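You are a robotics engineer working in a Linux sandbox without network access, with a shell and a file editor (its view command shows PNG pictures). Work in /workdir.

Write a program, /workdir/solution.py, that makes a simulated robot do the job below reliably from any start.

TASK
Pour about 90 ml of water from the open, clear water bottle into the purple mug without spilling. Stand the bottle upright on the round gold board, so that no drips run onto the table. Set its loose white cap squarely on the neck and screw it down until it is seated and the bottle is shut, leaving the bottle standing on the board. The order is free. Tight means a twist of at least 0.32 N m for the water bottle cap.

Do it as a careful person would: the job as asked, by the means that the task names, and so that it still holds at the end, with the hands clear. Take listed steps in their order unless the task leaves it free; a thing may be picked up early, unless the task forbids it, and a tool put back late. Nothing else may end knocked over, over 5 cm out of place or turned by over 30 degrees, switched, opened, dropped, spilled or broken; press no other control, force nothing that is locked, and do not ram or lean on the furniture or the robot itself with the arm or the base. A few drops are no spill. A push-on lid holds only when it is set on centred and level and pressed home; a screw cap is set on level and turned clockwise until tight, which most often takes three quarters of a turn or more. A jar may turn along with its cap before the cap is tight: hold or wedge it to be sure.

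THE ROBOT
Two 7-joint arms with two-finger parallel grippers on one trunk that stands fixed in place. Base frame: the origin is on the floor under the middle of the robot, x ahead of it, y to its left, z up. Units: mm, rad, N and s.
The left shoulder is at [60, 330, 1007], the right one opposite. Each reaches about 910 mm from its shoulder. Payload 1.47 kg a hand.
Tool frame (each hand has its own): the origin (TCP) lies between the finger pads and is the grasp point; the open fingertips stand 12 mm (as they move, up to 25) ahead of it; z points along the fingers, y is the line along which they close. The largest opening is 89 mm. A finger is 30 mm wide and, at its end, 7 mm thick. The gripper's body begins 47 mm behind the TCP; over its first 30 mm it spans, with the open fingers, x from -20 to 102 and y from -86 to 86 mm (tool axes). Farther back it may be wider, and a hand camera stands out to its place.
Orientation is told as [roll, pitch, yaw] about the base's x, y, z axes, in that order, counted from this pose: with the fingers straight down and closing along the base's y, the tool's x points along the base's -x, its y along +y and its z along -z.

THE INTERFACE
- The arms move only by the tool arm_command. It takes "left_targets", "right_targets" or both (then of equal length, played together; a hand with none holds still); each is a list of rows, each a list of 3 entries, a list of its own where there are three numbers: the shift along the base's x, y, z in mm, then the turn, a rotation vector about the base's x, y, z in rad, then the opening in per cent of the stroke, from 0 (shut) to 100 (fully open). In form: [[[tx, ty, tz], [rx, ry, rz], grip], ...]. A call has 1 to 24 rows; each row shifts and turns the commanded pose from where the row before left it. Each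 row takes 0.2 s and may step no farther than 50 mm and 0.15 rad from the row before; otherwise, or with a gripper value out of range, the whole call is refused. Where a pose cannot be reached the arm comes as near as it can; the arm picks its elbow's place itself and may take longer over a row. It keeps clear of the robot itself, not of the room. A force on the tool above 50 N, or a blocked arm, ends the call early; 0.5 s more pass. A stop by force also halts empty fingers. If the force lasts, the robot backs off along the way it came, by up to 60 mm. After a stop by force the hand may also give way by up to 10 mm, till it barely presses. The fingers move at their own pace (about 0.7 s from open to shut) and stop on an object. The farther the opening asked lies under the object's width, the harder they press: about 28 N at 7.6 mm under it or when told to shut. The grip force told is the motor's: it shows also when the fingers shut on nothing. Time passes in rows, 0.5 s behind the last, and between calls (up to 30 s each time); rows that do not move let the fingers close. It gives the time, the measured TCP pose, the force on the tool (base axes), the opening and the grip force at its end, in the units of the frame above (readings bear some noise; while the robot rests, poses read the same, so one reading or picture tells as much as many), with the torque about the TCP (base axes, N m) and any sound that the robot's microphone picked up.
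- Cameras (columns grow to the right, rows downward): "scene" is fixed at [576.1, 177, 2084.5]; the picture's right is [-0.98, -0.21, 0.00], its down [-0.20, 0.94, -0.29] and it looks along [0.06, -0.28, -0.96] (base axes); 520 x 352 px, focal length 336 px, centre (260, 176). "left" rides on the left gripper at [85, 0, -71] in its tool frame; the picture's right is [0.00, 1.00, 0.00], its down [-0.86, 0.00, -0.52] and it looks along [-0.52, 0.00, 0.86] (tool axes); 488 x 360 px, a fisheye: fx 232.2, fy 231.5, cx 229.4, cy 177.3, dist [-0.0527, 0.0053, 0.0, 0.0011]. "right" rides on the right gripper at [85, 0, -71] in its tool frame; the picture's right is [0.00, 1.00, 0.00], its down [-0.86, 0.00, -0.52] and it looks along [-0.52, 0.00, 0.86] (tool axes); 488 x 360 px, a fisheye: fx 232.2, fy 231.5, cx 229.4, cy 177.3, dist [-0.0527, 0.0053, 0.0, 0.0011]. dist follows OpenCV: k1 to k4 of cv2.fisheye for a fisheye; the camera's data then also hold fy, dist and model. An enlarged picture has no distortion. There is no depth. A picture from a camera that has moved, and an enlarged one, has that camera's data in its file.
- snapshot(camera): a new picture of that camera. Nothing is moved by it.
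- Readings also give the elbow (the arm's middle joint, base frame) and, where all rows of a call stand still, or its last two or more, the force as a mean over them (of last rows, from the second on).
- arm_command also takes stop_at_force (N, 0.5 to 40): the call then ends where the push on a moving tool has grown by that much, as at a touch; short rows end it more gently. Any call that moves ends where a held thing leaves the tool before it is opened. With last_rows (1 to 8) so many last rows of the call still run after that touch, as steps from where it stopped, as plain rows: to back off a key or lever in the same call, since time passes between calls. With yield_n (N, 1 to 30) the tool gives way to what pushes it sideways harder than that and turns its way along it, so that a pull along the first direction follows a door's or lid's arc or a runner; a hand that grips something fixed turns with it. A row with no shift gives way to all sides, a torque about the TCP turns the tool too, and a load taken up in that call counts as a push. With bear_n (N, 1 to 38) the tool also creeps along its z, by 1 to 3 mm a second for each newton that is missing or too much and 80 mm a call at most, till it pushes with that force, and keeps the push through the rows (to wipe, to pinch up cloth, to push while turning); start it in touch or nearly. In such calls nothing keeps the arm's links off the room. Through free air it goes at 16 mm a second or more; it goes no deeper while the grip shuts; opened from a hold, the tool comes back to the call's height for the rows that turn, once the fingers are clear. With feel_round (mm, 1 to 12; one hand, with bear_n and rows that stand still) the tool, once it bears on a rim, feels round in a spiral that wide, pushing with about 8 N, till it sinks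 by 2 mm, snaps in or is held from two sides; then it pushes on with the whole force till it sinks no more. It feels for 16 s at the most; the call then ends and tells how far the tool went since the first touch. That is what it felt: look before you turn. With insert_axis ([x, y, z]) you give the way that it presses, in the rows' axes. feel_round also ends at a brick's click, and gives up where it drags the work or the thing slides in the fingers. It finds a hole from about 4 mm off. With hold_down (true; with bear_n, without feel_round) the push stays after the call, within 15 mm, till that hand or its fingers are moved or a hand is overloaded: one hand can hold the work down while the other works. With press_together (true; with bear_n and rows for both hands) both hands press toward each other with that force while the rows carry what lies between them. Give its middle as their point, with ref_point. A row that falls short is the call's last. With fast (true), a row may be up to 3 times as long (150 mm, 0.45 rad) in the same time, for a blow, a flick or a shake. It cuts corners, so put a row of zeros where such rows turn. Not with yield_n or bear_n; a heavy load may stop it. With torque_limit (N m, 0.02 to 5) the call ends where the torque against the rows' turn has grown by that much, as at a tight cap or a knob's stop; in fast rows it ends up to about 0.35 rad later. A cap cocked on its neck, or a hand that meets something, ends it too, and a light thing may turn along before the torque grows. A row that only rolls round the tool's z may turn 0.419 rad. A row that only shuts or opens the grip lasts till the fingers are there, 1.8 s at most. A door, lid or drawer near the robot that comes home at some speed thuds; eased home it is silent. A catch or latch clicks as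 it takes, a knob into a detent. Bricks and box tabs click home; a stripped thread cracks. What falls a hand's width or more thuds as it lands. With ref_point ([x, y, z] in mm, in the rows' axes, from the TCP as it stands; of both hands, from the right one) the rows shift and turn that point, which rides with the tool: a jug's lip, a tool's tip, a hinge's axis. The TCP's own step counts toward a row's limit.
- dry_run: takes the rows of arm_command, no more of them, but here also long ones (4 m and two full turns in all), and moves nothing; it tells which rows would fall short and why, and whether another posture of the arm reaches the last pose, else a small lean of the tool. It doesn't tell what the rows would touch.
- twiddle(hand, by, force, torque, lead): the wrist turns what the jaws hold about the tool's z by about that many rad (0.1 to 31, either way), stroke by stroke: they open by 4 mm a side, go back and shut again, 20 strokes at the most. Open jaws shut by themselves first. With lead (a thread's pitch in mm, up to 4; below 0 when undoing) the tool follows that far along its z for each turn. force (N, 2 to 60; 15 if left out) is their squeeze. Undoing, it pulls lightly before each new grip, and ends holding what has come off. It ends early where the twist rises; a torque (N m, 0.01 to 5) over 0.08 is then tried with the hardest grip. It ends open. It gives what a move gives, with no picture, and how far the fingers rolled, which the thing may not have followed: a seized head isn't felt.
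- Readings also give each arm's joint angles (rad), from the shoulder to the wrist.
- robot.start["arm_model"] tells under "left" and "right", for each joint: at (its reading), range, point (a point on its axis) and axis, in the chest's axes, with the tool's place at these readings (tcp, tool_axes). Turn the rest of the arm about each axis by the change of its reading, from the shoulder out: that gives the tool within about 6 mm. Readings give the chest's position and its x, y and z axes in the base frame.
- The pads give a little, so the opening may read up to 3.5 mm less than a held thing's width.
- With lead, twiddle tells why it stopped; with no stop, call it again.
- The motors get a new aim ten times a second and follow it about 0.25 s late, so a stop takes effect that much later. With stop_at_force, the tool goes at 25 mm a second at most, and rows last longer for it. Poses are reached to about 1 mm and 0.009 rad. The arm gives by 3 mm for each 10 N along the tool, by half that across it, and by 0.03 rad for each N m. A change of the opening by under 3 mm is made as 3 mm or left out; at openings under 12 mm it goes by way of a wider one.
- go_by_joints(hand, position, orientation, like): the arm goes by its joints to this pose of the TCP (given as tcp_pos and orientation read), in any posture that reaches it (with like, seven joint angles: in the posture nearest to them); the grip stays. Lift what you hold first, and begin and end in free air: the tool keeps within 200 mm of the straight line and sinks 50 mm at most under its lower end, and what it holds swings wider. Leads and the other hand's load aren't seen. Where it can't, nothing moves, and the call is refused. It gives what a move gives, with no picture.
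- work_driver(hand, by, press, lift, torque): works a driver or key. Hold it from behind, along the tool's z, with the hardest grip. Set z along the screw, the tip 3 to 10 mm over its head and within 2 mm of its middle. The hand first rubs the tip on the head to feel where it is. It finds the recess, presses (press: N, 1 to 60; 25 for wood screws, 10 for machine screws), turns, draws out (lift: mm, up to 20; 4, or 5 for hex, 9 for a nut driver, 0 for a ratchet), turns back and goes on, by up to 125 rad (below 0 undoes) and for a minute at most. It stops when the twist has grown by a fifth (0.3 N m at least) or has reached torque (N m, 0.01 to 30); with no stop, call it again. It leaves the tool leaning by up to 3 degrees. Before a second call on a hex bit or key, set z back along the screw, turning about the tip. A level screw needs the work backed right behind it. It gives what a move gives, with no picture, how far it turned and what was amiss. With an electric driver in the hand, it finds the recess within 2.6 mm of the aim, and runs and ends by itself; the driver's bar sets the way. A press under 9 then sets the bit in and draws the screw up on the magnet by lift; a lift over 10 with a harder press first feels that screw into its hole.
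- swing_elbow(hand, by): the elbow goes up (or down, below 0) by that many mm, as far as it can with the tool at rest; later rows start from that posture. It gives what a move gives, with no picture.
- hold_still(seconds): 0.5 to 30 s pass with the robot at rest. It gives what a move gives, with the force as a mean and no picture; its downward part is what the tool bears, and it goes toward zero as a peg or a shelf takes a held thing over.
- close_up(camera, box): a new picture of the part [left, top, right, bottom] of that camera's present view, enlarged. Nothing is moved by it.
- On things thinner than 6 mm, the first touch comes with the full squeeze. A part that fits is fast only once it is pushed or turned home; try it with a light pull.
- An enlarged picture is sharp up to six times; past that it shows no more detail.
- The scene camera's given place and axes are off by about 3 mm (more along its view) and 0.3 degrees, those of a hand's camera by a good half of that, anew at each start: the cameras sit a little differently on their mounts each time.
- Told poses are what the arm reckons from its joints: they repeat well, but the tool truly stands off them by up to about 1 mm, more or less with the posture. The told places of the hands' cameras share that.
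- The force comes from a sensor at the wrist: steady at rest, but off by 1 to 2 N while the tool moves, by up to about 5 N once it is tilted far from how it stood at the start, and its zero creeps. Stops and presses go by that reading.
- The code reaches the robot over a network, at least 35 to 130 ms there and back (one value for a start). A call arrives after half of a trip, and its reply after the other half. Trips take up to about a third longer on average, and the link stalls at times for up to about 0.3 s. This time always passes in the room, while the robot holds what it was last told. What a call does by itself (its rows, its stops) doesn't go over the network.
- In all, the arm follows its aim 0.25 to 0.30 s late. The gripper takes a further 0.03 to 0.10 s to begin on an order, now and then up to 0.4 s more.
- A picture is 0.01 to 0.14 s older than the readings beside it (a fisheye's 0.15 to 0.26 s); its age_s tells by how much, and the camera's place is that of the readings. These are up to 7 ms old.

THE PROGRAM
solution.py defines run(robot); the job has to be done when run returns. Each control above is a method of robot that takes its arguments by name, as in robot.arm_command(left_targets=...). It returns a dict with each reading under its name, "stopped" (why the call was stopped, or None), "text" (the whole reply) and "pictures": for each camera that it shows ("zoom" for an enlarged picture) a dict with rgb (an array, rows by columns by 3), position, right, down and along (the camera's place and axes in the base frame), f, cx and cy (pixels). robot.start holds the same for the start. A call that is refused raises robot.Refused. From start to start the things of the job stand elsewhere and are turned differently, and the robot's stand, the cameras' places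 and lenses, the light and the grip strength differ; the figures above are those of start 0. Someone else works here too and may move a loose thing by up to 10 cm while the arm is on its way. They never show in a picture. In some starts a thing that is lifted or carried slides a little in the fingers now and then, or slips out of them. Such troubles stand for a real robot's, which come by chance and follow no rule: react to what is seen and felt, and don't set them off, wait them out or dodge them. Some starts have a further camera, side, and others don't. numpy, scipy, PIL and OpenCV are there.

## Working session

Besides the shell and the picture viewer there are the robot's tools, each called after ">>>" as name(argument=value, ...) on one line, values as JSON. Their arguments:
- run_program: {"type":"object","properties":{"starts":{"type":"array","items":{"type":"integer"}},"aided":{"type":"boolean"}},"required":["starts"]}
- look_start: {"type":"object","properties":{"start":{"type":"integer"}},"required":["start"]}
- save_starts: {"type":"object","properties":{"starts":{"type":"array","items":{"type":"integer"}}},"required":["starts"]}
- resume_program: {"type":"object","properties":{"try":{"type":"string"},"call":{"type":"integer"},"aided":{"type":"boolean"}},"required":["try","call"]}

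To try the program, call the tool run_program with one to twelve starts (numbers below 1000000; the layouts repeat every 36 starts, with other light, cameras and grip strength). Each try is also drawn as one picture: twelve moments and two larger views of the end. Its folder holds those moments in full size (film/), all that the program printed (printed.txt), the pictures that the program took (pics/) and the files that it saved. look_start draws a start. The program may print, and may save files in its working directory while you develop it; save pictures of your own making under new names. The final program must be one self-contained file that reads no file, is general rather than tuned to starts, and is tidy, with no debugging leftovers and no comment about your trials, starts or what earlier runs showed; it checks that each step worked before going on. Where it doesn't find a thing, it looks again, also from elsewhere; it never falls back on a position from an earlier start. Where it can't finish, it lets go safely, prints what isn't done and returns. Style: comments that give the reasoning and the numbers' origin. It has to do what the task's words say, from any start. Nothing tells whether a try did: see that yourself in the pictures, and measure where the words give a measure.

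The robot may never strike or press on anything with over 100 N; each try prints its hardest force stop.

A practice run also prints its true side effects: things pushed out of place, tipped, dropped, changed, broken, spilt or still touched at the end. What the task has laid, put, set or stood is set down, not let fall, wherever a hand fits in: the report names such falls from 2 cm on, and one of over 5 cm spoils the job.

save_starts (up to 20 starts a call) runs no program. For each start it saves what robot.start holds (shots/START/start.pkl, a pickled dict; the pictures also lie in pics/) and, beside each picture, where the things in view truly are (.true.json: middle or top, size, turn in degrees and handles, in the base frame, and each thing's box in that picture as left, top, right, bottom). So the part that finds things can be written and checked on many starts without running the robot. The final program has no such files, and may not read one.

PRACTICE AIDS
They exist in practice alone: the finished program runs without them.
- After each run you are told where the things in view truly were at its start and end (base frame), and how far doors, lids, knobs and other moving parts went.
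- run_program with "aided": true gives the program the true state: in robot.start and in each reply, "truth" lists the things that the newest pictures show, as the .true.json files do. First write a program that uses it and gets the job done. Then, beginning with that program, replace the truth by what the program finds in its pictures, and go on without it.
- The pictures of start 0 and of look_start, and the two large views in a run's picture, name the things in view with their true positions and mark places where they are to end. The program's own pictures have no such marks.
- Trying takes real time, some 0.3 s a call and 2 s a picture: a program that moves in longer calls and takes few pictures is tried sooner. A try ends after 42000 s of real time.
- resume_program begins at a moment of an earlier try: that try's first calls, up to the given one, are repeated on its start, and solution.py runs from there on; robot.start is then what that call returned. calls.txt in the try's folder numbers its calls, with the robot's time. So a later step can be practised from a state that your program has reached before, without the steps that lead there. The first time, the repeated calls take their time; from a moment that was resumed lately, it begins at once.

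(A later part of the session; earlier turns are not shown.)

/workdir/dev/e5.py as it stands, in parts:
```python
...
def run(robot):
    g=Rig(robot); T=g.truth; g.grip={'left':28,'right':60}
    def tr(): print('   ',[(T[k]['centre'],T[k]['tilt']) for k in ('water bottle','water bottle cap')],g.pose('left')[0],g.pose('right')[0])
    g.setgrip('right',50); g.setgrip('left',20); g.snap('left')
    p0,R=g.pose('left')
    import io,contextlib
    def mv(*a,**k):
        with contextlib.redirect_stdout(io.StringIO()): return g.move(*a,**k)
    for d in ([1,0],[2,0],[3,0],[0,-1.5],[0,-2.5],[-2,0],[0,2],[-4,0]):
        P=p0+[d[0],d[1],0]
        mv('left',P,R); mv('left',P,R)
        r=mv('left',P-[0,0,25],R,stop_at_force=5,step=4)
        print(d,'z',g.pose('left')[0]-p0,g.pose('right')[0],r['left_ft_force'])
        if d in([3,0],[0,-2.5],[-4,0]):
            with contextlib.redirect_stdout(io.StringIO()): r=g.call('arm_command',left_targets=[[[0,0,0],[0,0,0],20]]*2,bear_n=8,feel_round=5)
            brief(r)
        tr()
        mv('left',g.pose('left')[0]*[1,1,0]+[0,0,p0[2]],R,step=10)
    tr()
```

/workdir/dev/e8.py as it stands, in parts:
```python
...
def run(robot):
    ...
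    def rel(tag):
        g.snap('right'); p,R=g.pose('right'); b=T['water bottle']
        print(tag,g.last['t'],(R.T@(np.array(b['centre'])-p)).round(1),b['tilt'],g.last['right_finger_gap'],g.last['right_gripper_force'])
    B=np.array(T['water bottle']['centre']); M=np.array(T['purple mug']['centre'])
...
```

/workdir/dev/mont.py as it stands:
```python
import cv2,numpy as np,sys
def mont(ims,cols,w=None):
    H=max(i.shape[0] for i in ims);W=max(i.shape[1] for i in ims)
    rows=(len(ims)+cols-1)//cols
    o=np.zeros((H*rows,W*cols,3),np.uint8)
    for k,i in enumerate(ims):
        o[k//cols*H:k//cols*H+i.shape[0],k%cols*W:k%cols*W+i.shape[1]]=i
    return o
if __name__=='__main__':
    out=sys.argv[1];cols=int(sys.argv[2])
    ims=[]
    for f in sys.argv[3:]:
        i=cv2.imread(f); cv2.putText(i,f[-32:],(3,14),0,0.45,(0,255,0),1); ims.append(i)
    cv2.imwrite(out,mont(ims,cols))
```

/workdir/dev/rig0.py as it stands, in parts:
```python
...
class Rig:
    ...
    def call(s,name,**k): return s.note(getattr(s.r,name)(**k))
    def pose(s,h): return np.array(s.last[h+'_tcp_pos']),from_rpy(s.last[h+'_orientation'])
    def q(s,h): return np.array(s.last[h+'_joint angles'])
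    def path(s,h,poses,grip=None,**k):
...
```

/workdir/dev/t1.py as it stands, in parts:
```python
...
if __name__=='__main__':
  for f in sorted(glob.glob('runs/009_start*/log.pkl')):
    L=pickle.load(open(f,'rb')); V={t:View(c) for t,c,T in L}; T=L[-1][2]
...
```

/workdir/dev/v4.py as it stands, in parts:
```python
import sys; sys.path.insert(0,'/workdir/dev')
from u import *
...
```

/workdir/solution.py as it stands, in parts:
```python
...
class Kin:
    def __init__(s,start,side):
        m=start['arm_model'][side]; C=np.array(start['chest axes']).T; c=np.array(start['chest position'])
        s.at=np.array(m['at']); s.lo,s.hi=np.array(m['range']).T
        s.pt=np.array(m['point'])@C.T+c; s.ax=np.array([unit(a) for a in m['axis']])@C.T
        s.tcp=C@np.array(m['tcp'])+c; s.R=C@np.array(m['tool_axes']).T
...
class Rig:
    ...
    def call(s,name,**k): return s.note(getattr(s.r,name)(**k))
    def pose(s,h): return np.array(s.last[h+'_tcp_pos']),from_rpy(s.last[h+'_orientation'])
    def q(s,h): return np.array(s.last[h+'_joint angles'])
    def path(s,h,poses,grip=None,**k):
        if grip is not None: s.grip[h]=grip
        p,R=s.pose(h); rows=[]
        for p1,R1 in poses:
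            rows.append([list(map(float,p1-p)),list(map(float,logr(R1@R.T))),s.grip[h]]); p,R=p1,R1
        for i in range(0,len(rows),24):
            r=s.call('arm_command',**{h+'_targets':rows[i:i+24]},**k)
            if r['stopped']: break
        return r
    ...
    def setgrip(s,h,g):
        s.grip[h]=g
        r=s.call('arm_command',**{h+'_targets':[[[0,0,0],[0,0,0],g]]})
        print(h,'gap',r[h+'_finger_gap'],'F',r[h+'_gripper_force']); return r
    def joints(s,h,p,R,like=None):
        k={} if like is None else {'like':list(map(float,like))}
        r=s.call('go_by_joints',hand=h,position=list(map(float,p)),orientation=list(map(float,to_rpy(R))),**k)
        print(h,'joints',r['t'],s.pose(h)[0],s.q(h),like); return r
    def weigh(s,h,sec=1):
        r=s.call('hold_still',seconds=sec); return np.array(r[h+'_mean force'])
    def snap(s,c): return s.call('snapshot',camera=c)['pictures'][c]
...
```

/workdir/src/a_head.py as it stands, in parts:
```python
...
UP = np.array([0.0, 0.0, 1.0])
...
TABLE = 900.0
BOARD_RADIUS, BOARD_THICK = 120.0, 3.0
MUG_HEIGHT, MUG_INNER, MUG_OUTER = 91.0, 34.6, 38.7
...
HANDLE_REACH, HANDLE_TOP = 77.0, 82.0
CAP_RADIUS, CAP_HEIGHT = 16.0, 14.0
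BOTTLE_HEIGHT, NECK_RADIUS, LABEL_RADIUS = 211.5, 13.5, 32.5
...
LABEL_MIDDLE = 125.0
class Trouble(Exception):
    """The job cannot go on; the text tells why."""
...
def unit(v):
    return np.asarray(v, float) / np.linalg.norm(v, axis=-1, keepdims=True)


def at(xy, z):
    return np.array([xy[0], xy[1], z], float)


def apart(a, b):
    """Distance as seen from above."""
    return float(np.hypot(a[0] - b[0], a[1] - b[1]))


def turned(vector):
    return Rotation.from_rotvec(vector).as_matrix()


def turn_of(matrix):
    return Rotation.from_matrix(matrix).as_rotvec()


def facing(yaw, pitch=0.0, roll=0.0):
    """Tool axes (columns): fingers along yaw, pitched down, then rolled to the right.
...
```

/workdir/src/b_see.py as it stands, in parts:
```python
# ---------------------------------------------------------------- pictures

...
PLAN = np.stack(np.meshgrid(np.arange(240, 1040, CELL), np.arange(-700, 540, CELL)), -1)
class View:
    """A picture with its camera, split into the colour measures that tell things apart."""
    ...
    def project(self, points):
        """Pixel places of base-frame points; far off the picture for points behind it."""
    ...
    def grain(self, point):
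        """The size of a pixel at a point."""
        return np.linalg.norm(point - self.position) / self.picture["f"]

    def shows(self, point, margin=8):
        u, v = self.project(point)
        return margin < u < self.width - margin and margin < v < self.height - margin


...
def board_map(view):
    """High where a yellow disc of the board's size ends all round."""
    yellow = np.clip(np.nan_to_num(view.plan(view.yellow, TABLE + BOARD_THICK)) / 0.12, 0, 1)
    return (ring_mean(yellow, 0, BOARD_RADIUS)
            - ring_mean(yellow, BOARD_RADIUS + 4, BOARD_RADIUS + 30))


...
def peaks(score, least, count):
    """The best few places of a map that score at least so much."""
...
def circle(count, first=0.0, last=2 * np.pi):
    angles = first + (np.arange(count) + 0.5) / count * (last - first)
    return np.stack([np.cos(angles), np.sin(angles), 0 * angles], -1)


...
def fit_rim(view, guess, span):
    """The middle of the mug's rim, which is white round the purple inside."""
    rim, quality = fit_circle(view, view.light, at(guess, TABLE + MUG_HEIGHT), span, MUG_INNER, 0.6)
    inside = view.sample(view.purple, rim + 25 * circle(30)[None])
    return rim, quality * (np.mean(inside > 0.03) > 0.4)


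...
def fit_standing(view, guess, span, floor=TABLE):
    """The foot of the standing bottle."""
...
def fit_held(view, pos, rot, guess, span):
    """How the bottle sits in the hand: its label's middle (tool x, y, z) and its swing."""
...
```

```bash
cd /workdir; cat > src/c_arm.py <<'E'
# ---------------------------------------------------------------- the robot

# Roll, pitch and yaw are told from the pose with the fingers down and tool x to the rear.
ZERO_POSE = np.diag([-1.0, 1.0, -1.0])

# Joint angles that name the two postures. With level fingers the wrist is turned over,
# as its sixth joint would else hang 76 mm under the tool's axis and touch the table.
# The left arm's joints count the other way round, and both hands come from the right.
FROM_ABOVE = np.array([0.0, -0.3, 0.0, 1.5, 0.0, 1.7, 0.0])
FROM_SIDE = {"right": np.array([0.2, -0.5, -0.1, 2.5, 2.0, 0.8, -2.1]),
             "left": np.array([0.0, -0.5, 0.1, 2.5, -2.0, 0.8, 2.1])}

# The hand's outline in the tool frame: fingers, their links, the camera, then the wrist.
HAND = np.array(
    [(x, y, 15) for x in (-15, 15) for y in (-50, 0, 50)]
    + [(x, y, z) for x in (-20, 20) for y in (-86, -45, 0, 45, 86) for z in (-47, -77)]
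    + [(x, y, z) for x in (60, 102) for y in (-20, 20) for z in (-47, -77)]
    + [(x, y, z) for x, y, _ in 52 * circle(12) for z in range(-100, -321, -30)], float)


def room_for_hand(pos, rot, rim):
    """The gap between the hand and the mug, whichever way its handle points."""
    points = pos + HAND @ rot.T
    out, high = np.linalg.norm(points[:, :2] - rim[:2], axis=1), points[:, 2] - TABLE
    return min(np.maximum(out - MUG_OUTER, high - MUG_HEIGHT).min(),
               np.maximum(out - HANDLE_REACH, high - HANDLE_TOP).min())


class Rig:
    """The robot's calls, its newest readings, and the pictures since it last moved."""

    def __init__(self, robot):
        self.robot, self.reading, self.views = robot, robot.start, {}

    def act(self, name, **arguments):
        self.views = {}
        self.reading = getattr(self.robot, name)(**arguments)
        return self.reading

    def look(self, camera):
        if camera not in self.views:
            self.views[camera] = View(self.robot.snapshot(camera=camera)["pictures"][camera])
        return self.views[camera]

    def look_closely(self, camera, point, radius):
        """An enlarged view of so much around a point, or the whole view if there is none."""
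        view = self.look(camera)
        if not view.shows(point):
            return view
        (u, v), half = view.project(point), max(radius / view.grain(point), 30)
        box = np.clip([u - half, v - half, u + half, v + half], 0, [view.width, view.height] * 2)
        reply = self.robot.close_up(camera=camera, box=[int(b) for b in box])
        close = View(reply["pictures"]["zoom"])
        # Toward a fisheye's edge the straightened picture grows wide and coarse.
        return close if close.grain(point) < view.grain(point) else view


class Arm:
    def __init__(self, rig, side):
        self.rig, self.side, self.opening = rig, side, 100
        start = rig.reading
        self.shoulder = (np.array(start["chest position"])
                         + np.array(start["arm_model"][side]["point"][0]) @ start["chest axes"])

    def read(self, name):
        return np.array(self.rig.reading[f"{self.side}_{name}"], float)

    @property
    def pos(self):
        return self.read("tcp_pos")

    @property
    def rot(self):
        return Rotation.from_euler("xyz", self.read("orientation")).as_matrix() @ ZERO_POSE

    def bearing(self, point):
        return float(np.arctan2(point[1] - self.shoulder[1], point[0] - self.shoulder[0]))

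    def rows(self, poses, step, turn):
        """Rows that run straight from pose to pose, in steps no larger than given."""
        pos, rot, rows = self.pos, self.rot, []
        for next_pos, next_rot in poses:
            shift, spin = next_pos - pos, turn_of(next_rot @ rot.T)
            n = int(max(1, np.ceil(np.linalg.norm(shift) / step), np.ceil(np.linalg.norm(spin) / turn)))
            rows += [[(shift / n).tolist(), (spin / n).tolist(), self.opening]] * n
            pos, rot = next_pos, next_rot
        return rows

    def command(self, rows, **options):
        """Runs rows; returns why they were stopped, if they were."""
        for first in range(0, len(rows), 24):
            reply = self.rig.act("arm_command", **{self.side + "_targets": rows[first:first + 24]}, **options)
            if reply["stopped"]:
                return reply["stopped"]
        return None

    def reaches(self, *poses):
        reply = self.rig.robot.dry_run(**{self.side + "_targets": self.rows(poses, 4000, 4)})
        return not any("fall short" in key for key in reply)

    def move(self, *poses, step=35, turn=0.12):
        """Goes through free air by way of these poses, and makes sure that it got there."""
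        stopped = self.command(self.rows(poses, step, turn))
        if stopped:
            raise Trouble(f"the {self.side} arm was stopped: {stopped}")
        pos, rot = poses[-1]
        if np.linalg.norm(self.pos - pos) > 8 or np.linalg.norm(turn_of(rot @ self.rot.T)) > 0.06:
            raise Trouble(f"the {self.side} arm does not reach {pos.round()}")

    def shift(self, by, step=35):
        self.move((self.pos + by, self.rot), step=step)

    def touch(self, pos, rot, force):
        """Goes toward a pose at touching speed; tells whether it met something."""
        return self.command(self.rows([(pos, rot)], 4, 0.05), stop_at_force=force) is not None

    def change_posture(self, pos, rot, like):
        with warnings.catch_warnings():
            warnings.simplefilter("ignore")  # level fingers are at the angles' pole, which does no harm
            angles = Rotation.from_matrix(rot @ ZERO_POSE).as_euler("xyz")
        self.rig.act("go_by_joints", hand=self.side, position=pos.tolist(),
                     orientation=angles.tolist(), like=like.tolist())

    def grip(self, opening):
        """Sets the fingers and returns the gap at which they came to rest."""
        self.opening = opening
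        self.command([[[0, 0, 0], [0, 0, 0], opening]])
        return float(self.read("finger_gap"))

    def load(self):
        self.rig.act("hold_still", seconds=1)
        return -self.read("mean force")[2]


E
cat > src/d_job.py <<'E'
# ---------------------------------------------------------------- the job

WANTED = 90.0
EMPTY_WEIGHT = 0.4

# Openings in per cent of 89 mm. Both grips lie over 7.6 mm under the thing's width, for
# the full squeeze; 60 % leaves 10 mm on either side of the cap.
BOTTLE_GRIP, CAP_GRIP, CAP_OPEN = 55, 25, 60
# The bottle is taken at the label's middle, where its wall is straight and its mouth
# shows in the hand's camera, and 4 mm behind the tool point for a reserve against sliding.
GRIP_DEPTH = 4.0
# Nearly shut, the fingertips stand 23 mm ahead of the tool point and 15 mm to its sides.
TIP_AHEAD, TIP_HALF = 23.0, 15.0

# Heights of the tool point: a carried bottle clears the mug by 30 mm, and an empty hand
# clears the standing bottle by 10 mm.
CARRY = TABLE + MUG_HEIGHT + LABEL_MIDDLE + 30
OVER_ALL = TABLE + BOTTLE_HEIGHT + 62

# Points of the bottle, from the label's middle: x up its axis, y to the hand's right.
FOOT = np.array([-LABEL_MIDDLE, 0, 0])
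MOUTH = np.array([BOTTLE_HEIGHT - LABEL_MIDDLE, 0, 0])
LIP = MOUTH + [0, NECK_RADIUS, 0]

# Poses high over the table. At the first of each an arm is out of the other's way; the
# others give its camera a different view, with the steel's glare lying elsewhere.
OUTLOOKS = {
    "right": [(at((480, -430), 1260), facing(0.6, 0.3)), (at((600, -200), 1260), facing(0.8, 0.3)),
              (at((560, -450), 1260), facing(0.15, 0.5))],
    "left": [(at((340, 470), 1290), facing(0.0, 1.3)), (at((520, 180), 1260), facing(-0.5, 0.8)),
             (at((560, 0), 1230), facing(-0.8, 0.8))]}

# Where the bottle's mouth is held for capping: the left hand reaches it straight from
# above, and the right wrist stays higher than the mug.
CAPPING = at((505, 110), TABLE + 40 + BOTTLE_HEIGHT)


class Job:
    def __init__(self, robot):
        self.rig = Rig(robot)
        self.left, self.right = Arm(self.rig, "left"), Arm(self.rig, "right")
        self.holder = None      # the arm that has the bottle
        self.has_cap = False
        self.undone = ["the water is not poured", "the cap is not screwed on",
                       "the bottle does not stand on the board"]

    # ---- finding things

    def search(self, name, arm, spot):
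        """Calls spot(cameras) where the arm is, then from each outlook, till it finds."""
        for outlook in [None] + OUTLOOKS[arm.side]:
            if outlook:
                arm.move((at(arm.pos, max(arm.pos[2], OVER_ALL)), arm.rot), outlook)
            place = spot((arm.side, "scene"))
            if place is not None:
                return place
        raise Trouble(f"the {name} is not to be seen")

    def spot_round(self, cameras, chart, least, fit, z, radius, sure):
        """Checks the best places of a map in enlarged pictures; None if none holds up."""
        charts = {camera: chart(self.rig.look(camera)) for camera in cameras}
        for guess in peaks(sum(charts.values()), least, 4):
            near = np.linalg.norm(PLAN - guess, axis=-1) < 20
            for camera in cameras:
                if charts[camera][near].max() >= least / 2:
                    place, quality = fit(self.rig.look_closely(camera, at(guess, z), radius), guess, 24)
                    if quality > sure:
                        return place
        return None

    def spot_mug(self, cameras):
        return self.spot_round(cameras, mug_map, 0.4, fit_rim, TABLE + MUG_HEIGHT, 70, 0.6)

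    def spot_cap(self, cameras):
        return self.spot_round(cameras, cap_map, 0.25, fit_cap, TABLE + CAP_HEIGHT, 50, 0.75)

    def spot_bottle(self, cameras):
        return self.spot_round(cameras, bottle_map, 0.4, fit_standing, TABLE + LABEL_MIDDLE, 80, 0.35)

    def spot_board(self, cameras):
        found = peaks(sum(board_map(self.rig.look(camera)) for camera in cameras), 0.7, 1)
        return at(found[0], TABLE + BOARD_THICK) if found else None

    def survey(self):
        self.left.change_posture(*OUTLOOKS["left"][0], FROM_ABOVE)
        self.right.change_posture(*OUTLOOKS["right"][0], FROM_SIDE["right"])
        self.board = self.search("board", self.right, self.spot_board)
        self.rim = self.search("mug", self.right, self.spot_mug)
        self.cap = self.search("cap", self.right, self.spot_cap)
        self.foot = self.search("bottle", self.right, self.spot_bottle)

    # ---- holding the bottle

    def floor_at(self, place):
        return TABLE + BOARD_THICK * (apart(place, self.board) < BOARD_RADIUS)

    def side_yaws(self, arm, foot):
        """Directions from which a level hand clears the mug at this place, best first.

        The fingers point about 0.45 rad left of the line from the shoulder, which keeps
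        the wrist bent and away from the pose in which two of its axes fall together.
        """
        for offset in (0.45, 0.6, 0.3, 0.75, 0.15, 0.9, 1.05):
            yaw = arm.bearing(foot) + offset
            rot = facing(yaw)
            if all(room_for_hand(foot + UP * LABEL_MIDDLE - back * rot[:, 2], rot, self.rim) > 12
                   for back in (0, 55, 110)):
                yield yaw

    def grasp_way(self, yaw):
        """The poses of the first look, of the second look, and of the grip."""
        rot = facing(yaw)
        middle, ahead = self.foot + UP * LABEL_MIDDLE, rot[:, 2]
        return [(at(middle - 190 * ahead, OVER_ALL), rot), (middle - 110 * ahead, rot),
                (middle + GRIP_DEPTH * ahead, rot)]

    def grasp_yaw(self, arm):
        for yaw in self.side_yaws(arm, self.foot):
            way = self.grasp_way(yaw)
            if arm.reaches(*way, (way[-1][0] + 30 * UP + 8 * way[-1][1][:, 2], way[-1][1])):
                return yaw
        return None

    def bottle_is_there(self, arm):
        foot, quality = fit_standing(self.rig.look(arm.side), self.foot, 20, self.floor_at(self.foot))
        if quality > 0.25:
            self.foot = foot
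        return quality > 0.25

    def grasp_bottle(self, arm, yaw):
        """Takes the bottle, looking twice on the way. False if it is no longer there."""
        arm.opening = 100
        for stage in (0, 1):
            arm.move(self.grasp_way(yaw)[stage])
            if not self.bottle_is_there(arm):
                arm.move(self.grasp_way(yaw)[0])
                return False
        arm.move(*self.grasp_way(yaw)[1:], step=20)
        tare = arm.load()
        gap = arm.grip(BOTTLE_GRIP)
        seen, quality = fit_held(self.rig.look(arm.side), arm.pos, arm.rot, [0, 0, -GRIP_DEPTH, 0], [5, 2.5, 10, 0.05])
        if not 53 < gap < 68 or quality < 0.2:
            arm.grip(100)
            arm.move(*self.grasp_way(yaw)[1::-1])
            return False
        # The bottle still stands upright and the fingers have centred it, so all but its
        # depth is known; what the camera tells beyond that is the camera's own error.
        self.hold = np.array([self.foot[2] + LABEL_MIDDLE - arm.pos[2], 0, seen[2], 0])
        self.bias, self.holder = seen - self.hold, arm
        arm.shift(25 * UP, step=10)
        self.content = (arm.load() - tare - EMPTY_WEIGHT) / 0.00981
        return True

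    def check_hold(self):
        """Measures anew how the bottle sits in the fingers; returns how far its mouth slid."""
        arm, before = self.holder, self.in_hand(MOUTH)
        view = self.rig.look(arm.side)
        seen, quality = fit_held(view, arm.pos, arm.rot, self.hold + self.bias, [2.5, 0, 2.5, 0.05])
        if quality < 0.25 or np.abs(seen - self.bias - self.hold)[:3].max() > 2:
            seen, quality = fit_held(view, arm.pos, arm.rot, self.hold + self.bias, [25, 0, 17, 0.25])
        if quality < 0.12:
            raise Trouble("the bottle is not to be seen in the hand")
        self.hold = seen - self.bias
        return np.linalg.norm(self.in_hand(MOUTH) - before)

    def in_hand(self, point):
        return self.hold[:3] + turned([0, -self.hold[3], 0]) @ point

    def carrying(self, point, place, axes):
        """The hand's pose that brings a point of the bottle to a place, with these axes."""
        rot = axes @ turned([0, self.hold[3], 0])
        return place - rot @ self.in_hand(point), rot

    def carry_to(self, place, yaw):
        """Carries the bottle upright, over the mug's height, to above a place."""
        arm, high = self.holder, CARRY - LABEL_MIDDLE
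        foot = arm.pos + arm.rot @ self.in_hand(FOOT)
        # It rises on the first stretch, as the arm cannot lift high when it is stretched out.
        inward = unit(at(arm.shoulder - foot, 0)) * max(0, apart(foot, arm.shoulder) - 820)
        here = np.arctan2(-arm.rot[0, 1], arm.rot[1, 1]) + np.pi
        arm.move(self.carrying(FOOT, at(foot + inward, max(foot[2], high)), facing(here)),
                 self.carrying(FOOT, at(place, high), facing(yaw)))
        self.check_hold()

    def stand_bottle(self, foot, yaw):
        """Sets the bottle down by feel, lets go and draws the hand back."""
        arm, axes = self.holder, facing(yaw)
        self.carry_to(foot - 40 * unit(at(foot - arm.shoulder, 0)) * (apart(foot, arm.shoulder) > 820), yaw)
        arm.move(self.carrying(FOOT, foot + 20 * UP, axes), step=20)
        self.check_hold()
        arm.move(self.carrying(FOOT, foot + 8 * UP, axes), step=10)
        # The bottle's weight leaves the hand first, so 3 N more means that it stands.
        if not arm.touch(*self.carrying(FOOT, foot - 10 * UP, axes), 3):
            raise Trouble("the bottle finds nothing to stand on")
        self.foot = at(arm.pos + arm.rot @ self.in_hand(FOOT), foot[2])
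        arm.grip(100)
        self.holder = None
        arm.shift(-110 * axes[:, 2], step=20)
        if not self.bottle_is_there(arm):
            raise Trouble("the bottle does not stand where it was set down")

    def standing_place(self, places):
        """The first of these places at which the holder can stand the bottle, with the yaw."""
        arm = self.holder
        for place in places:
            foot = at(place, self.floor_at(place))
            for yaw in self.side_yaws(arm, foot):
                pos, rot = self.carrying(FOOT, foot, facing(yaw))
                back = pos - 110 * rot[:, 2]
                if arm.reaches((at(back, CARRY), rot), (pos + 30 * UP + 8 * rot[:, 2], rot), (pos, rot), (back, rot)):
                    return foot, yaw
        raise Trouble("there is no place in reach to stand the bottle")

    def bring_bottle_nearer(self):
        """The left hand moves a bottle that is out of the right hand's reach."""
        arm, rest = self.left, OUTLOOKS["left"][0]
        self.right.move((at(self.right.pos, max(self.right.pos[2], OVER_ALL)), self.right.rot), OUTLOOKS["right"][0])
        ready = (at((500, 330), 1270), facing(0.45))
        arm.change_posture(*ready, FROM_SIDE["left"])
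        yaw = self.grasp_yaw(arm)
        if yaw is None:
            raise Trouble("the bottle is out of both hands' reach")
        if self.grasp_bottle(arm, yaw):
            # Between the things of the job there is table for certain, and no clutter.
            middle = (self.board + self.rim + self.cap) / 3
            line = [self.foot + (middle - self.foot) * share for share in np.arange(0.1, 1, 0.04)]
            self.stand_bottle(*self.standing_place(
                p for p in line if apart(p, self.right.shoulder) < 800 and apart(p, self.cap) > 80
                and apart(p, self.rim) > 150 and abs(apart(p, self.board) - BOARD_RADIUS) > 45))
        arm.move((at(arm.pos, OVER_ALL), arm.rot), ready)
        arm.change_posture(*rest, FROM_ABOVE)

    def take_bottle(self):
        for _ in range(5):
            yaw = self.grasp_yaw(self.right)
            if yaw is None:
                self.bring_bottle_nearer()
            elif self.grasp_bottle(self.right, yaw):
                return
            self.foot = self.search("bottle", self.right, self.spot_bottle)
        raise Trouble("the bottle could not be taken")

    # ---- pouring

    def pouring(self, yaw, tilt):
        """The pose for a tilt in degrees, with the lip low over the mug.

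        The lip stays 14 mm short of the middle, as the stream leaves it forward. Its
        heights keep the bottle's shoulder 5 mm clear of the rim and of the handle.
        """
        height = np.interp(tilt, [60, 70, 76, 80, 85, 90, 95], [80, 48, 34, 26, 19, 14, 11])
        lip = self.rim + height * UP - 14 * facing(yaw)[:, 1]
        return self.carrying(LIP, lip, facing(yaw, 0, np.radians(tilt)))

    def peering(self, yaw):
        """The pose in which the camera looks past the bottle, steeply into the mug.

        The bottle leans by 57 degrees, at which even a nearly full one does not run.
        """
        rot = facing(yaw, 0.3, 0.96)
        camera, sight = np.array([85, 0, -71]), unit([-0.42, 0.57, 0.70])
        return self.rim - rot @ (camera + 200 * sight), rot

    def pouring_yaw(self):
        arm = self.right
        for offset in (0.55, 0.7, 0.4, 0.85, 0.25, 1.0, 1.2):
            yaw = arm.bearing(self.rim) + offset
            peer = self.peering(yaw)
            if arm.reaches((at(peer[0], CARRY), facing(yaw)), peer,
                           *(self.pouring(yaw, tilt) for tilt in (60, 80, 98))):
                return yaw
        raise Trouble("the mug is out of reach")

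    def go_to_mug(self):
        """Goes to where it can look into the mug, wherever that is by now; returns the yaw."""
        arm = self.right
        for _ in range(4):
            yaw = self.pouring_yaw()
            peer = self.peering(yaw)
            self.carry_to(peer[0], yaw)
            arm.move((at(peer[0], CARRY), peer[1]), peer)
            rim, quality = fit_rim(self.rig.look("right"), self.rim, 24)
            if quality > 0.6:
                self.rim = rim
                return yaw
            arm.move((at(peer[0], CARRY), peer[1]), (at(peer[0], CARRY), facing(yaw)))
            self.rim = self.search("mug", arm, self.spot_mug)
        raise Trouble("the mug is not where it was seen")

    def water_in_mug(self, yaw):
        self.right.move(self.peering(yaw))
        self.check_hold()
        view = self.rig.look_closely("right", self.rim, 48)
        self.rim, quality = fit_rim(view, self.rim, 9)
        return 0

    def tip(self, yaw, tilt, seconds):
        arm = self.right
        way = [self.pouring(yaw, t) for t in (60, 66, 71, *np.linspace(75, tilt, 7))]
        arm.move(*way)
        self.rig.act("hold_still", seconds=seconds)
        got = np.degrees(np.arccos(arm.rot[2, 0]))
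        arm.move(*way[-3::-2], way[0])
        return got


E
cat > dev/spy.py <<'E'


# ---- dev shim (never part of the final file)
import pickle, sys, copy, time
np.set_printoptions(precision=1, suppress=True, linewidth=200)
class Spy:
    def __init__(s, robot):
        s.r = robot; s.start = robot.start; s.Refused = robot.Refused; s.T = {}; s.log = []; s.last = robot.start; s.note(robot.start)
    def note(s, r):
        for t in r.get('truth') or []: s.T[t['name']] = t
        if 'left_tcp_pos' in r: s.last = r
    def true(s, k):
        k = {'mug': 'purple mug', 'bottle': 'water bottle', 'cap': 'water bottle cap', 'board': 'gold cake board'}[k]
        if k not in s.T: return np.full(3, np.nan)
        t = s.T[k]; c = np.array(t['centre'], float)
        if k == 'purple mug': c[:2] -= 19.5 * np.array([np.cos(np.radians(t['yaw'])), np.sin(np.radians(t['yaw']))])
        return c
    def __getattr__(s, name):
        def call(**k):
            r = getattr(s.r, name)(**k); s.note(r)
            f = sys._getframe(1); stack = []
            while f and len(stack) < 7: stack.append(f.f_code.co_name); f = f.f_back
            e = dict(name=name, args=k, stack=stack, T=copy.deepcopy(s.T), t=s.last['t'], stopped=r.get('stopped'),
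                     read={a: b for a, b in s.last.items() if a.startswith(('left', 'right'))})
            if name not in ('snapshot', 'close_up'): e['text'] = r['text']
            else:
                c = dict(list(r['pictures'].values())[0]); c['png'] = cv2.imencode('.png', c.pop('rgb'))[1]; e['pic'] = c
            s.log.append(e)
            return r
        return call
    def dump(s): pickle.dump(s.log, open('log.pkl', 'wb'))
E
cat > dev/x1.py <<'E'
def run(robot):
    S = Spy(robot); j = Job(S); t0=time.time()
    try:
        j.survey()
        print('err', *[(k, (p - S.true(k))[:2]) for k, p in (('board', j.board), ('mug', j.rim), ('cap', j.cap), ('bottle', j.foot))])
        j.take_bottle(); print('content', round(j.content), j.hold, j.bias, 't', S.last['t'])
        yaw = j.go_to_mug(); j.water_in_mug(yaw); print('mug', (j.rim - S.true('mug'))[:2])
        for want in (30, 60, 90, 120):
            tilt = np.interp(-(j.content - want), [-388, -364, -330, -291, -248, -205, -161, -120, -82, -49], np.arange(76, 95, 2)) + 1
            got = j.tip(yaw, tilt, 6); j.water_in_mug(yaw); print(round(tilt, 2), round(got, 2), j.hold*[1,1,1,57])
        j.tip(yaw, 70, 1) if 0 else None
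        pk = j.peering(yaw); j.right.move((at(pk[0], CARRY), pk[1]), (at(pk[0], CARRY), facing(yaw)))
        p = at((620, 0), 1120); y = j.right.bearing(p) + .5
        j.right.move((p, facing(y)), (p, facing(y, 0, 1.2)), (p, facing(y, 0, 2.3)))
        j.rig.act('hold_still', seconds=12)
    except Trouble as e: print('TROUBLE', e)
    finally: S.dump()
E
cat > dev/b.sh <<'E'
#!/bin/bash
cd /workdir; cat src/a_head.py src/b_see.py src/c_arm.py src/d_job.py dev/spy.py "$@" > solution.py; python3 -m py_compile solution.py
E
chmod +x dev/b.sh; dev/b.sh dev/x1.py
```

```text
(no output)
```

>>> run_program(starts=[36,1,2,4], aided=true)

```text
start 36: the program ran to its end; ended at 111 s after 54 calls; force stops 0; side effects: water bottle tipped; spilled 239 ml or g; water bottle is still touched; something was spilt; picture: runs/012_start36/film.png
truly, at the start (base frame, mm): water bottle middle [520.0, 235.0, 1006.0], turned -71.0 degrees; purple mug middle [606.0, -446.0, 946.0], turned -161.0 degrees; gold cake board middle [867.0, -63.0, 901.0], turned 20.0 degrees
truly, at the end (base frame, mm): water bottle middle [605.0, 5.0, 1134.0], turned -143.0 degrees; purple mug middle [606.0, -446.0, 946.0], turned -160.0 degrees; gold cake board middle [867.0, -63.0, 901.0], turned 20.0 degrees; water bottle cap middle [588.0, -118.0, 907.0], turned 0.0 degrees; shaker lid middle [335.0, 780.0, 1093.0], turned 0.0 degrees; shaker cup middle [335.0, 780.0, 1005.0], turned 0.0 degrees
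err ('board', array([-3.,  3.])) ('mug', array([-1.1,  1.3])) ('cap', array([nan, nan])) ('bottle', array([-1.4,  8. ]))
content 240 [ 0.   0.  -3.1  0. ] [-0.3 -0.5  0.  -0. ] t 22.3
mug [-0.3  0.4]
86.79 86.91 [-3.8  0.  13.5 17.1]
88.16 88.11 [-4.1  0.  13.5 17.3]
89.56 89.2 [-4.2  0.  13.5 17.1]
91.02 90.97 [-4.4  0.  13.7 17.1]

start 1: the program ran to its end; ended at 105 s after 54 calls; force stops 0; side effects: water bottle tipped; spilled 154 ml or g; water bottle is still touched; something was spilt; picture: runs/012_start1/film.png
truly, at the start (base frame, mm): water bottle middle [531.0, 107.0, 1006.0], turned 34.0 degrees; purple mug middle [799.0, -344.0, 946.0], turned -171.0 degrees; gold cake board middle [794.0, 57.0, 901.0], turned 174.0 degrees
truly, at the end (base frame, mm): water bottle middle [607.0, 6.0, 1134.0], turned 84.0 degrees; purple mug middle [799.0, -344.0, 946.0], turned -171.0 degrees; gold cake board middle [794.0, 57.0, 901.0], turned 174.0 degrees; water bottle cap middle [588.0, -118.0, 907.0], turned 0.0 degrees; shaker lid middle [335.0, 780.0, 1093.0], turned 0.0 degrees; shaker cup middle [335.0, 780.0, 1005.0], turned 0.0 degrees
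err ('board', array([2., 3.])) ('mug', array([-1.7, -1. ])) ('cap', array([nan, nan])) ('bottle', array([ 3.1, -1.6]))
content 248 [-0.1  0.   2.6  0. ] [-4.   0.2  0.  -0. ] t 20.2
mug [-2.3  2.2]
86.41 86.62 [ 1.6  0.   0.8 -0.2]
87.79 87.71 [0.2 0.  1.5 0. ]
89.16 89.03 [1.9 0.  0.1 0.7]
90.62 90.4 [0.5 0.  2.1 0.4]

start 2: the program ran to its end; ended at 104 s after 54 calls; force stops 0; side effects: water bottle tipped; spilled 109 ml or g; water bottle is still touched; something was spilt; picture: runs/012_start2/film.png
truly, at the start (base frame, mm): water bottle middle [539.0, 257.0, 1006.0], turned -109.0 degrees; purple mug middle [633.0, -466.0, 946.0], turned 18.0 degrees; gold cake board middle [859.0, -53.0, 901.0], turned -7.0 degrees; water bottle cap middle [588.0, -118.0, 907.0], turned 0.0 degrees
truly, at the end (base frame, mm): water bottle middle [608.0, 9.0, 1134.0], turned -118.0 degrees; purple mug middle [633.0, -466.0, 946.0], turned 18.0 degrees; gold cake board middle [859.0, -53.0, 901.0], turned -7.0 degrees; water bottle cap middle [588.0, -118.0, 907.0], turned 0.0 degrees; shaker lid middle [335.0, 780.0, 1093.0], turned 0.0 degrees; shaker cup middle [335.0, 780.0, 1005.0], turned 0.0 degrees
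err ('board', array([-3., -3.])) ('mug', array([-3.2,  1.7])) ('cap', array([-4.5, -0.2])) ('bottle', array([-3.9,  0.6]))
content 204 [0.2 0.  2.4 0. ] [-3.6 -1.4  0.  -0. ] t 20.8
mug [-2.1  3.2]
88.41 88.28 [-0.6  0.   0.8  0.2]
89.84 89.83 [-0.1  0.   0.8  0.4]
91.32 91.09 [-0.7  0.   0.7  0.4]
92.9 92.92 [-1.2  0.   1.5  0.4]

start 4: the program ran to its end; ended at 100 s after 54 calls; force stops 0; side effects: water bottle tipped; spilled 128 ml or g; water bottle is still touched; something was spilt; picture: runs/012_start4/film.png
truly, at the start (base frame, mm): water bottle middle [634.0, 84.0, 1006.0], turned -26.0 degrees; purple mug middle [638.0, -408.0, 946.0], turned -154.0 degrees; gold cake board middle [853.0, -17.0, 901.0], turned 84.0 degrees
truly, at the end (base frame, mm): water bottle middle [602.0, -2.0, 1133.0], turned 146.0 degrees; purple mug middle [638.0, -408.0, 946.0], turned -154.0 degrees; gold cake board middle [853.0, -17.0, 901.0], turned 84.0 degrees; water bottle cap middle [638.0, -118.0, 907.0], turned 0.0 degrees; shaker lid middle [385.0, 780.0, 1093.0], turned 0.0 degrees; shaker cup middle [385.0, 780.0, 1005.0], turned 0.0 degrees
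truly, parts that move: gas lighter trigger slides from 0 (shut) to 6 (open) mm: -0 at the start, -0 to -0 on the way, -0 at the end
err ('board', array([-1.,  1.])) ('mug', array([1.2, 2.5])) ('cap', array([nan, nan])) ('bottle', array([ 3.2, 10.4]))
content 228 [ 1.1  0.  -9.9  0. ] [ 1.4 -1.2  0.  -0. ] t 18.7
mug [ 1.4 -0.2]
87.3 87.31 [  0.8   0.  -11.7   0.2]
88.67 88.51 [  1.1   0.  -11.5   0.2]
90.11 90.0 [  0.9   0.  -11.    0.2]
91.61 91.89 [  0.5   0.  -10.9   0.2]
```

```bash
cd /workdir; cat > dev/lg.py <<'E'
import sys,glob,pickle,time,json,os
sys.path.insert(0,'/workdir/dev')
from mont import mont
exec(''.join(open(f'/workdir/src/{n}.py').read() for n in ('a_head','b_see','c_arm','d_job')))
np.set_printoptions(precision=1,suppress=True,linewidth=220)
def log(d):
    L=pickle.load(open(d+'/log.pkl','rb'))
    for e in L:
        if 'pic' in e: e['pic']['rgb']=cv2.imdecode(e['pic']['png'],1)
    return L
def true(e,k):
    k={'mug':'purple mug','bottle':'water bottle','cap':'water bottle cap','board':'gold cake board'}[k]
    if k not in e['T']: return np.full(3,np.nan)
    t=e['T'][k]; c=np.array(t['centre'],float)
    if k=='purple mug': c[:2]-=19.5*np.array([np.cos(np.radians(t['yaw'])),np.sin(np.radians(t['yaw']))])
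    return c
def pose(e,h): return np.array(e['read'][h+'_tcp_pos']),Rotation.from_euler('xyz',e['read'][h+'_orientation']).as_matrix()@ZERO_POSE
def bgr(e,txt=''):
    im=e['pic']['rgb'][:,:,::-1].copy(); cv2.putText(im,txt,(3,14),0,.5,(0,255,0),1); return im
if __name__=='__main__':
    L=log(sys.argv[1]); a,b=(int(x) for x in sys.argv[2:4]) if len(sys.argv)>3 else (0,999)
    for i,e in enumerate(L):
        if a<=i<=b:
            h='left' if 'left_targets' in e['args'] or e['args'].get('hand')=='left' or e['args'].get('camera')=='left' else 'right'
            p,R=pose(e,h); r=e['read']
            print(i,e['t'],e['name'][:8],e['args'].get('camera',h),'<'.join(s for s in e['stack'] if s not in('act','command','move','look','run','<module>'))[:50],p,np.array(r[h+'_ft_force']),r[h+'_finger_gap'],
              'B',R.T@(true(e,'bottle')-p) if 'pic' in e else '',e['stopped'] or '')
E
python3 dev/lg.py runs/012_start36 18 42 | cut -c1-190; python3 - <<'E'
import sys; sys.path.insert(0,'/workdir/dev')
from lg import *
ims=[]
for s in (36,1,2,4):
    for e in log(f'runs/012_start{s}'):
        if e['name']=='close_up' and 'water_in_mug' in e['stack']: ims.append(cv2.resize(bgr(e,str(s)),(400,400)))
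cv2.imwrite('dev/m1.png',mont(ims,5))
E
```

```text
18 22.3 dry_run right reaches<pouring_yaw<go_to_mug<_run_code<_run_modul [ 519.6  241.5 1049.7] [ 0.   0.5 -2.9] 58.4 B  
19 27.6 arm_comm right carry_to<go_to_mug [ 567.2 -389.9 1146.6] [-0.1  0.5 -2.4] 58.4 B  
20 27.6 snapshot right check_hold<carry_to<go_to_mug<_run_code [ 567.2 -389.9 1146.6] [-0.1  0.5 -2.4] 58.4 B [-19.6  -0.5  -4.3] 
21 30.6 arm_comm right go_to_mug<_run_code [ 563.5 -389.2 1099.8] [ 0.1  0.2 -2.4] 58.4 B  
22 30.6 snapshot right go_to_mug<_run_code<_run_module_as_main [ 563.5 -389.2 1099.8] [ 0.1  0.2 -2.4] 58.4 B [-19.6   0.3  -4.2] 
23 31.6 arm_comm right water_in_mug<_run_code [ 563.5 -391.4 1100.8] [ 0.1  0.6 -2.3] 58.4 B  
24 31.6 snapshot right check_hold<water_in_mug<_run_code<_run_module_as_m [ 563.5 -391.4 1100.8] [ 0.1  0.6 -2.3] 58.4 B [-19.2  -0.4  -4.4] 
25 31.6 close_up right look_closely<water_in_mug<_run_code<_run_module_as [ 563.5 -391.4 1100.8] [ 0.1  0.6 -2.3] 58.4 B [-19.2  -0.4  -4.4] 
26 35.5 arm_comm right tip<_run_code [ 575.4 -348.2 1016.9] [-0.7  0.4 -2.4] 58.4 B  
27 42.1 hold_sti right tip<_run_code<_run_module_as_main [ 575.4 -348.4 1017. ] [-0.4  0.1 -2.4] 58.4 B  
28 44.1 arm_comm right tip<_run_code [ 577.3 -353.6 1039.2] [-0.5  0.4 -2.3] 58.4 B  
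29 45.8 arm_comm right water_in_mug<_run_code [ 564.4 -391.1 1100.7] [-0.1  0.6 -2.3] 58.4 B  
30 45.8 snapshot right check_hold<water_in_mug<_run_code<_run_module_as_m [ 564.4 -391.1 1100.7] [-0.1  0.6 -2.3] 58.4 B [-19.4   0.3  -4.2] 
31 45.8 close_up right look_closely<water_in_mug<_run_code<_run_module_as [ 564.4 -391.1 1100.7] [-0.1  0.6 -2.3] 58.4 B [-19.4   0.3  -4.2] 
32 49.6 arm_comm right tip<_run_code [ 575.5 -349.2 1017.1] [-0.2  0.4 -2.2] 58.4 B  
33 56.2 hold_sti right tip<_run_code<_run_module_as_main [ 575.4 -349.3 1016.8] [-0.4  0.3 -2. ] 58.4 B  
34 58.1 arm_comm right tip<_run_code [ 577.6 -353.8 1040.1] [-0.4  0.5 -2.5] 58.4 B  
35 59.7 arm_comm right water_in_mug<_run_code [ 564.9 -391.3 1100.2] [-0.2  0.1 -1.7] 58.4 B  
36 59.7 snapshot right check_hold<water_in_mug<_run_code<_run_module_as_m [ 564.9 -391.3 1100.2] [-0.2  0.1 -1.7] 58.4 B [-19.1  -0.   -3.8] 
37 59.7 close_up right look_closely<water_in_mug<_run_code<_run_module_as [ 564.9 -391.3 1100.2] [-0.2  0.1 -1.7] 58.4 B [-19.5   0.   -4.7] 
38 63.5 arm_comm right tip<_run_code [ 575.9 -350.2 1017.9] [-0.4  0.5 -1.9] 58.4 B  
39 70.1 hold_sti right tip<_run_code<_run_module_as_main [ 575.8 -350.2 1018.3] [-0.6  0.4 -1.7] 58.4 B  
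40 72.0 arm_comm right tip<_run_code [ 577.3 -354.8 1039.2] [-0.5  0.4 -2.1] 58.4 B  
41 73.6 arm_comm right water_in_mug<_run_code [ 564.4 -391.8 1100.8] [-0.2  0.1 -1.8] 58.4 B  
42 73.6 snapshot right check_hold<water_in_mug<_run_code<_run_module_as_m [ 564.4 -391.8 1100.8] [-0.2  0.1 -1.8] 58.4 B [-18.7  -0.2  -4.4] 
```

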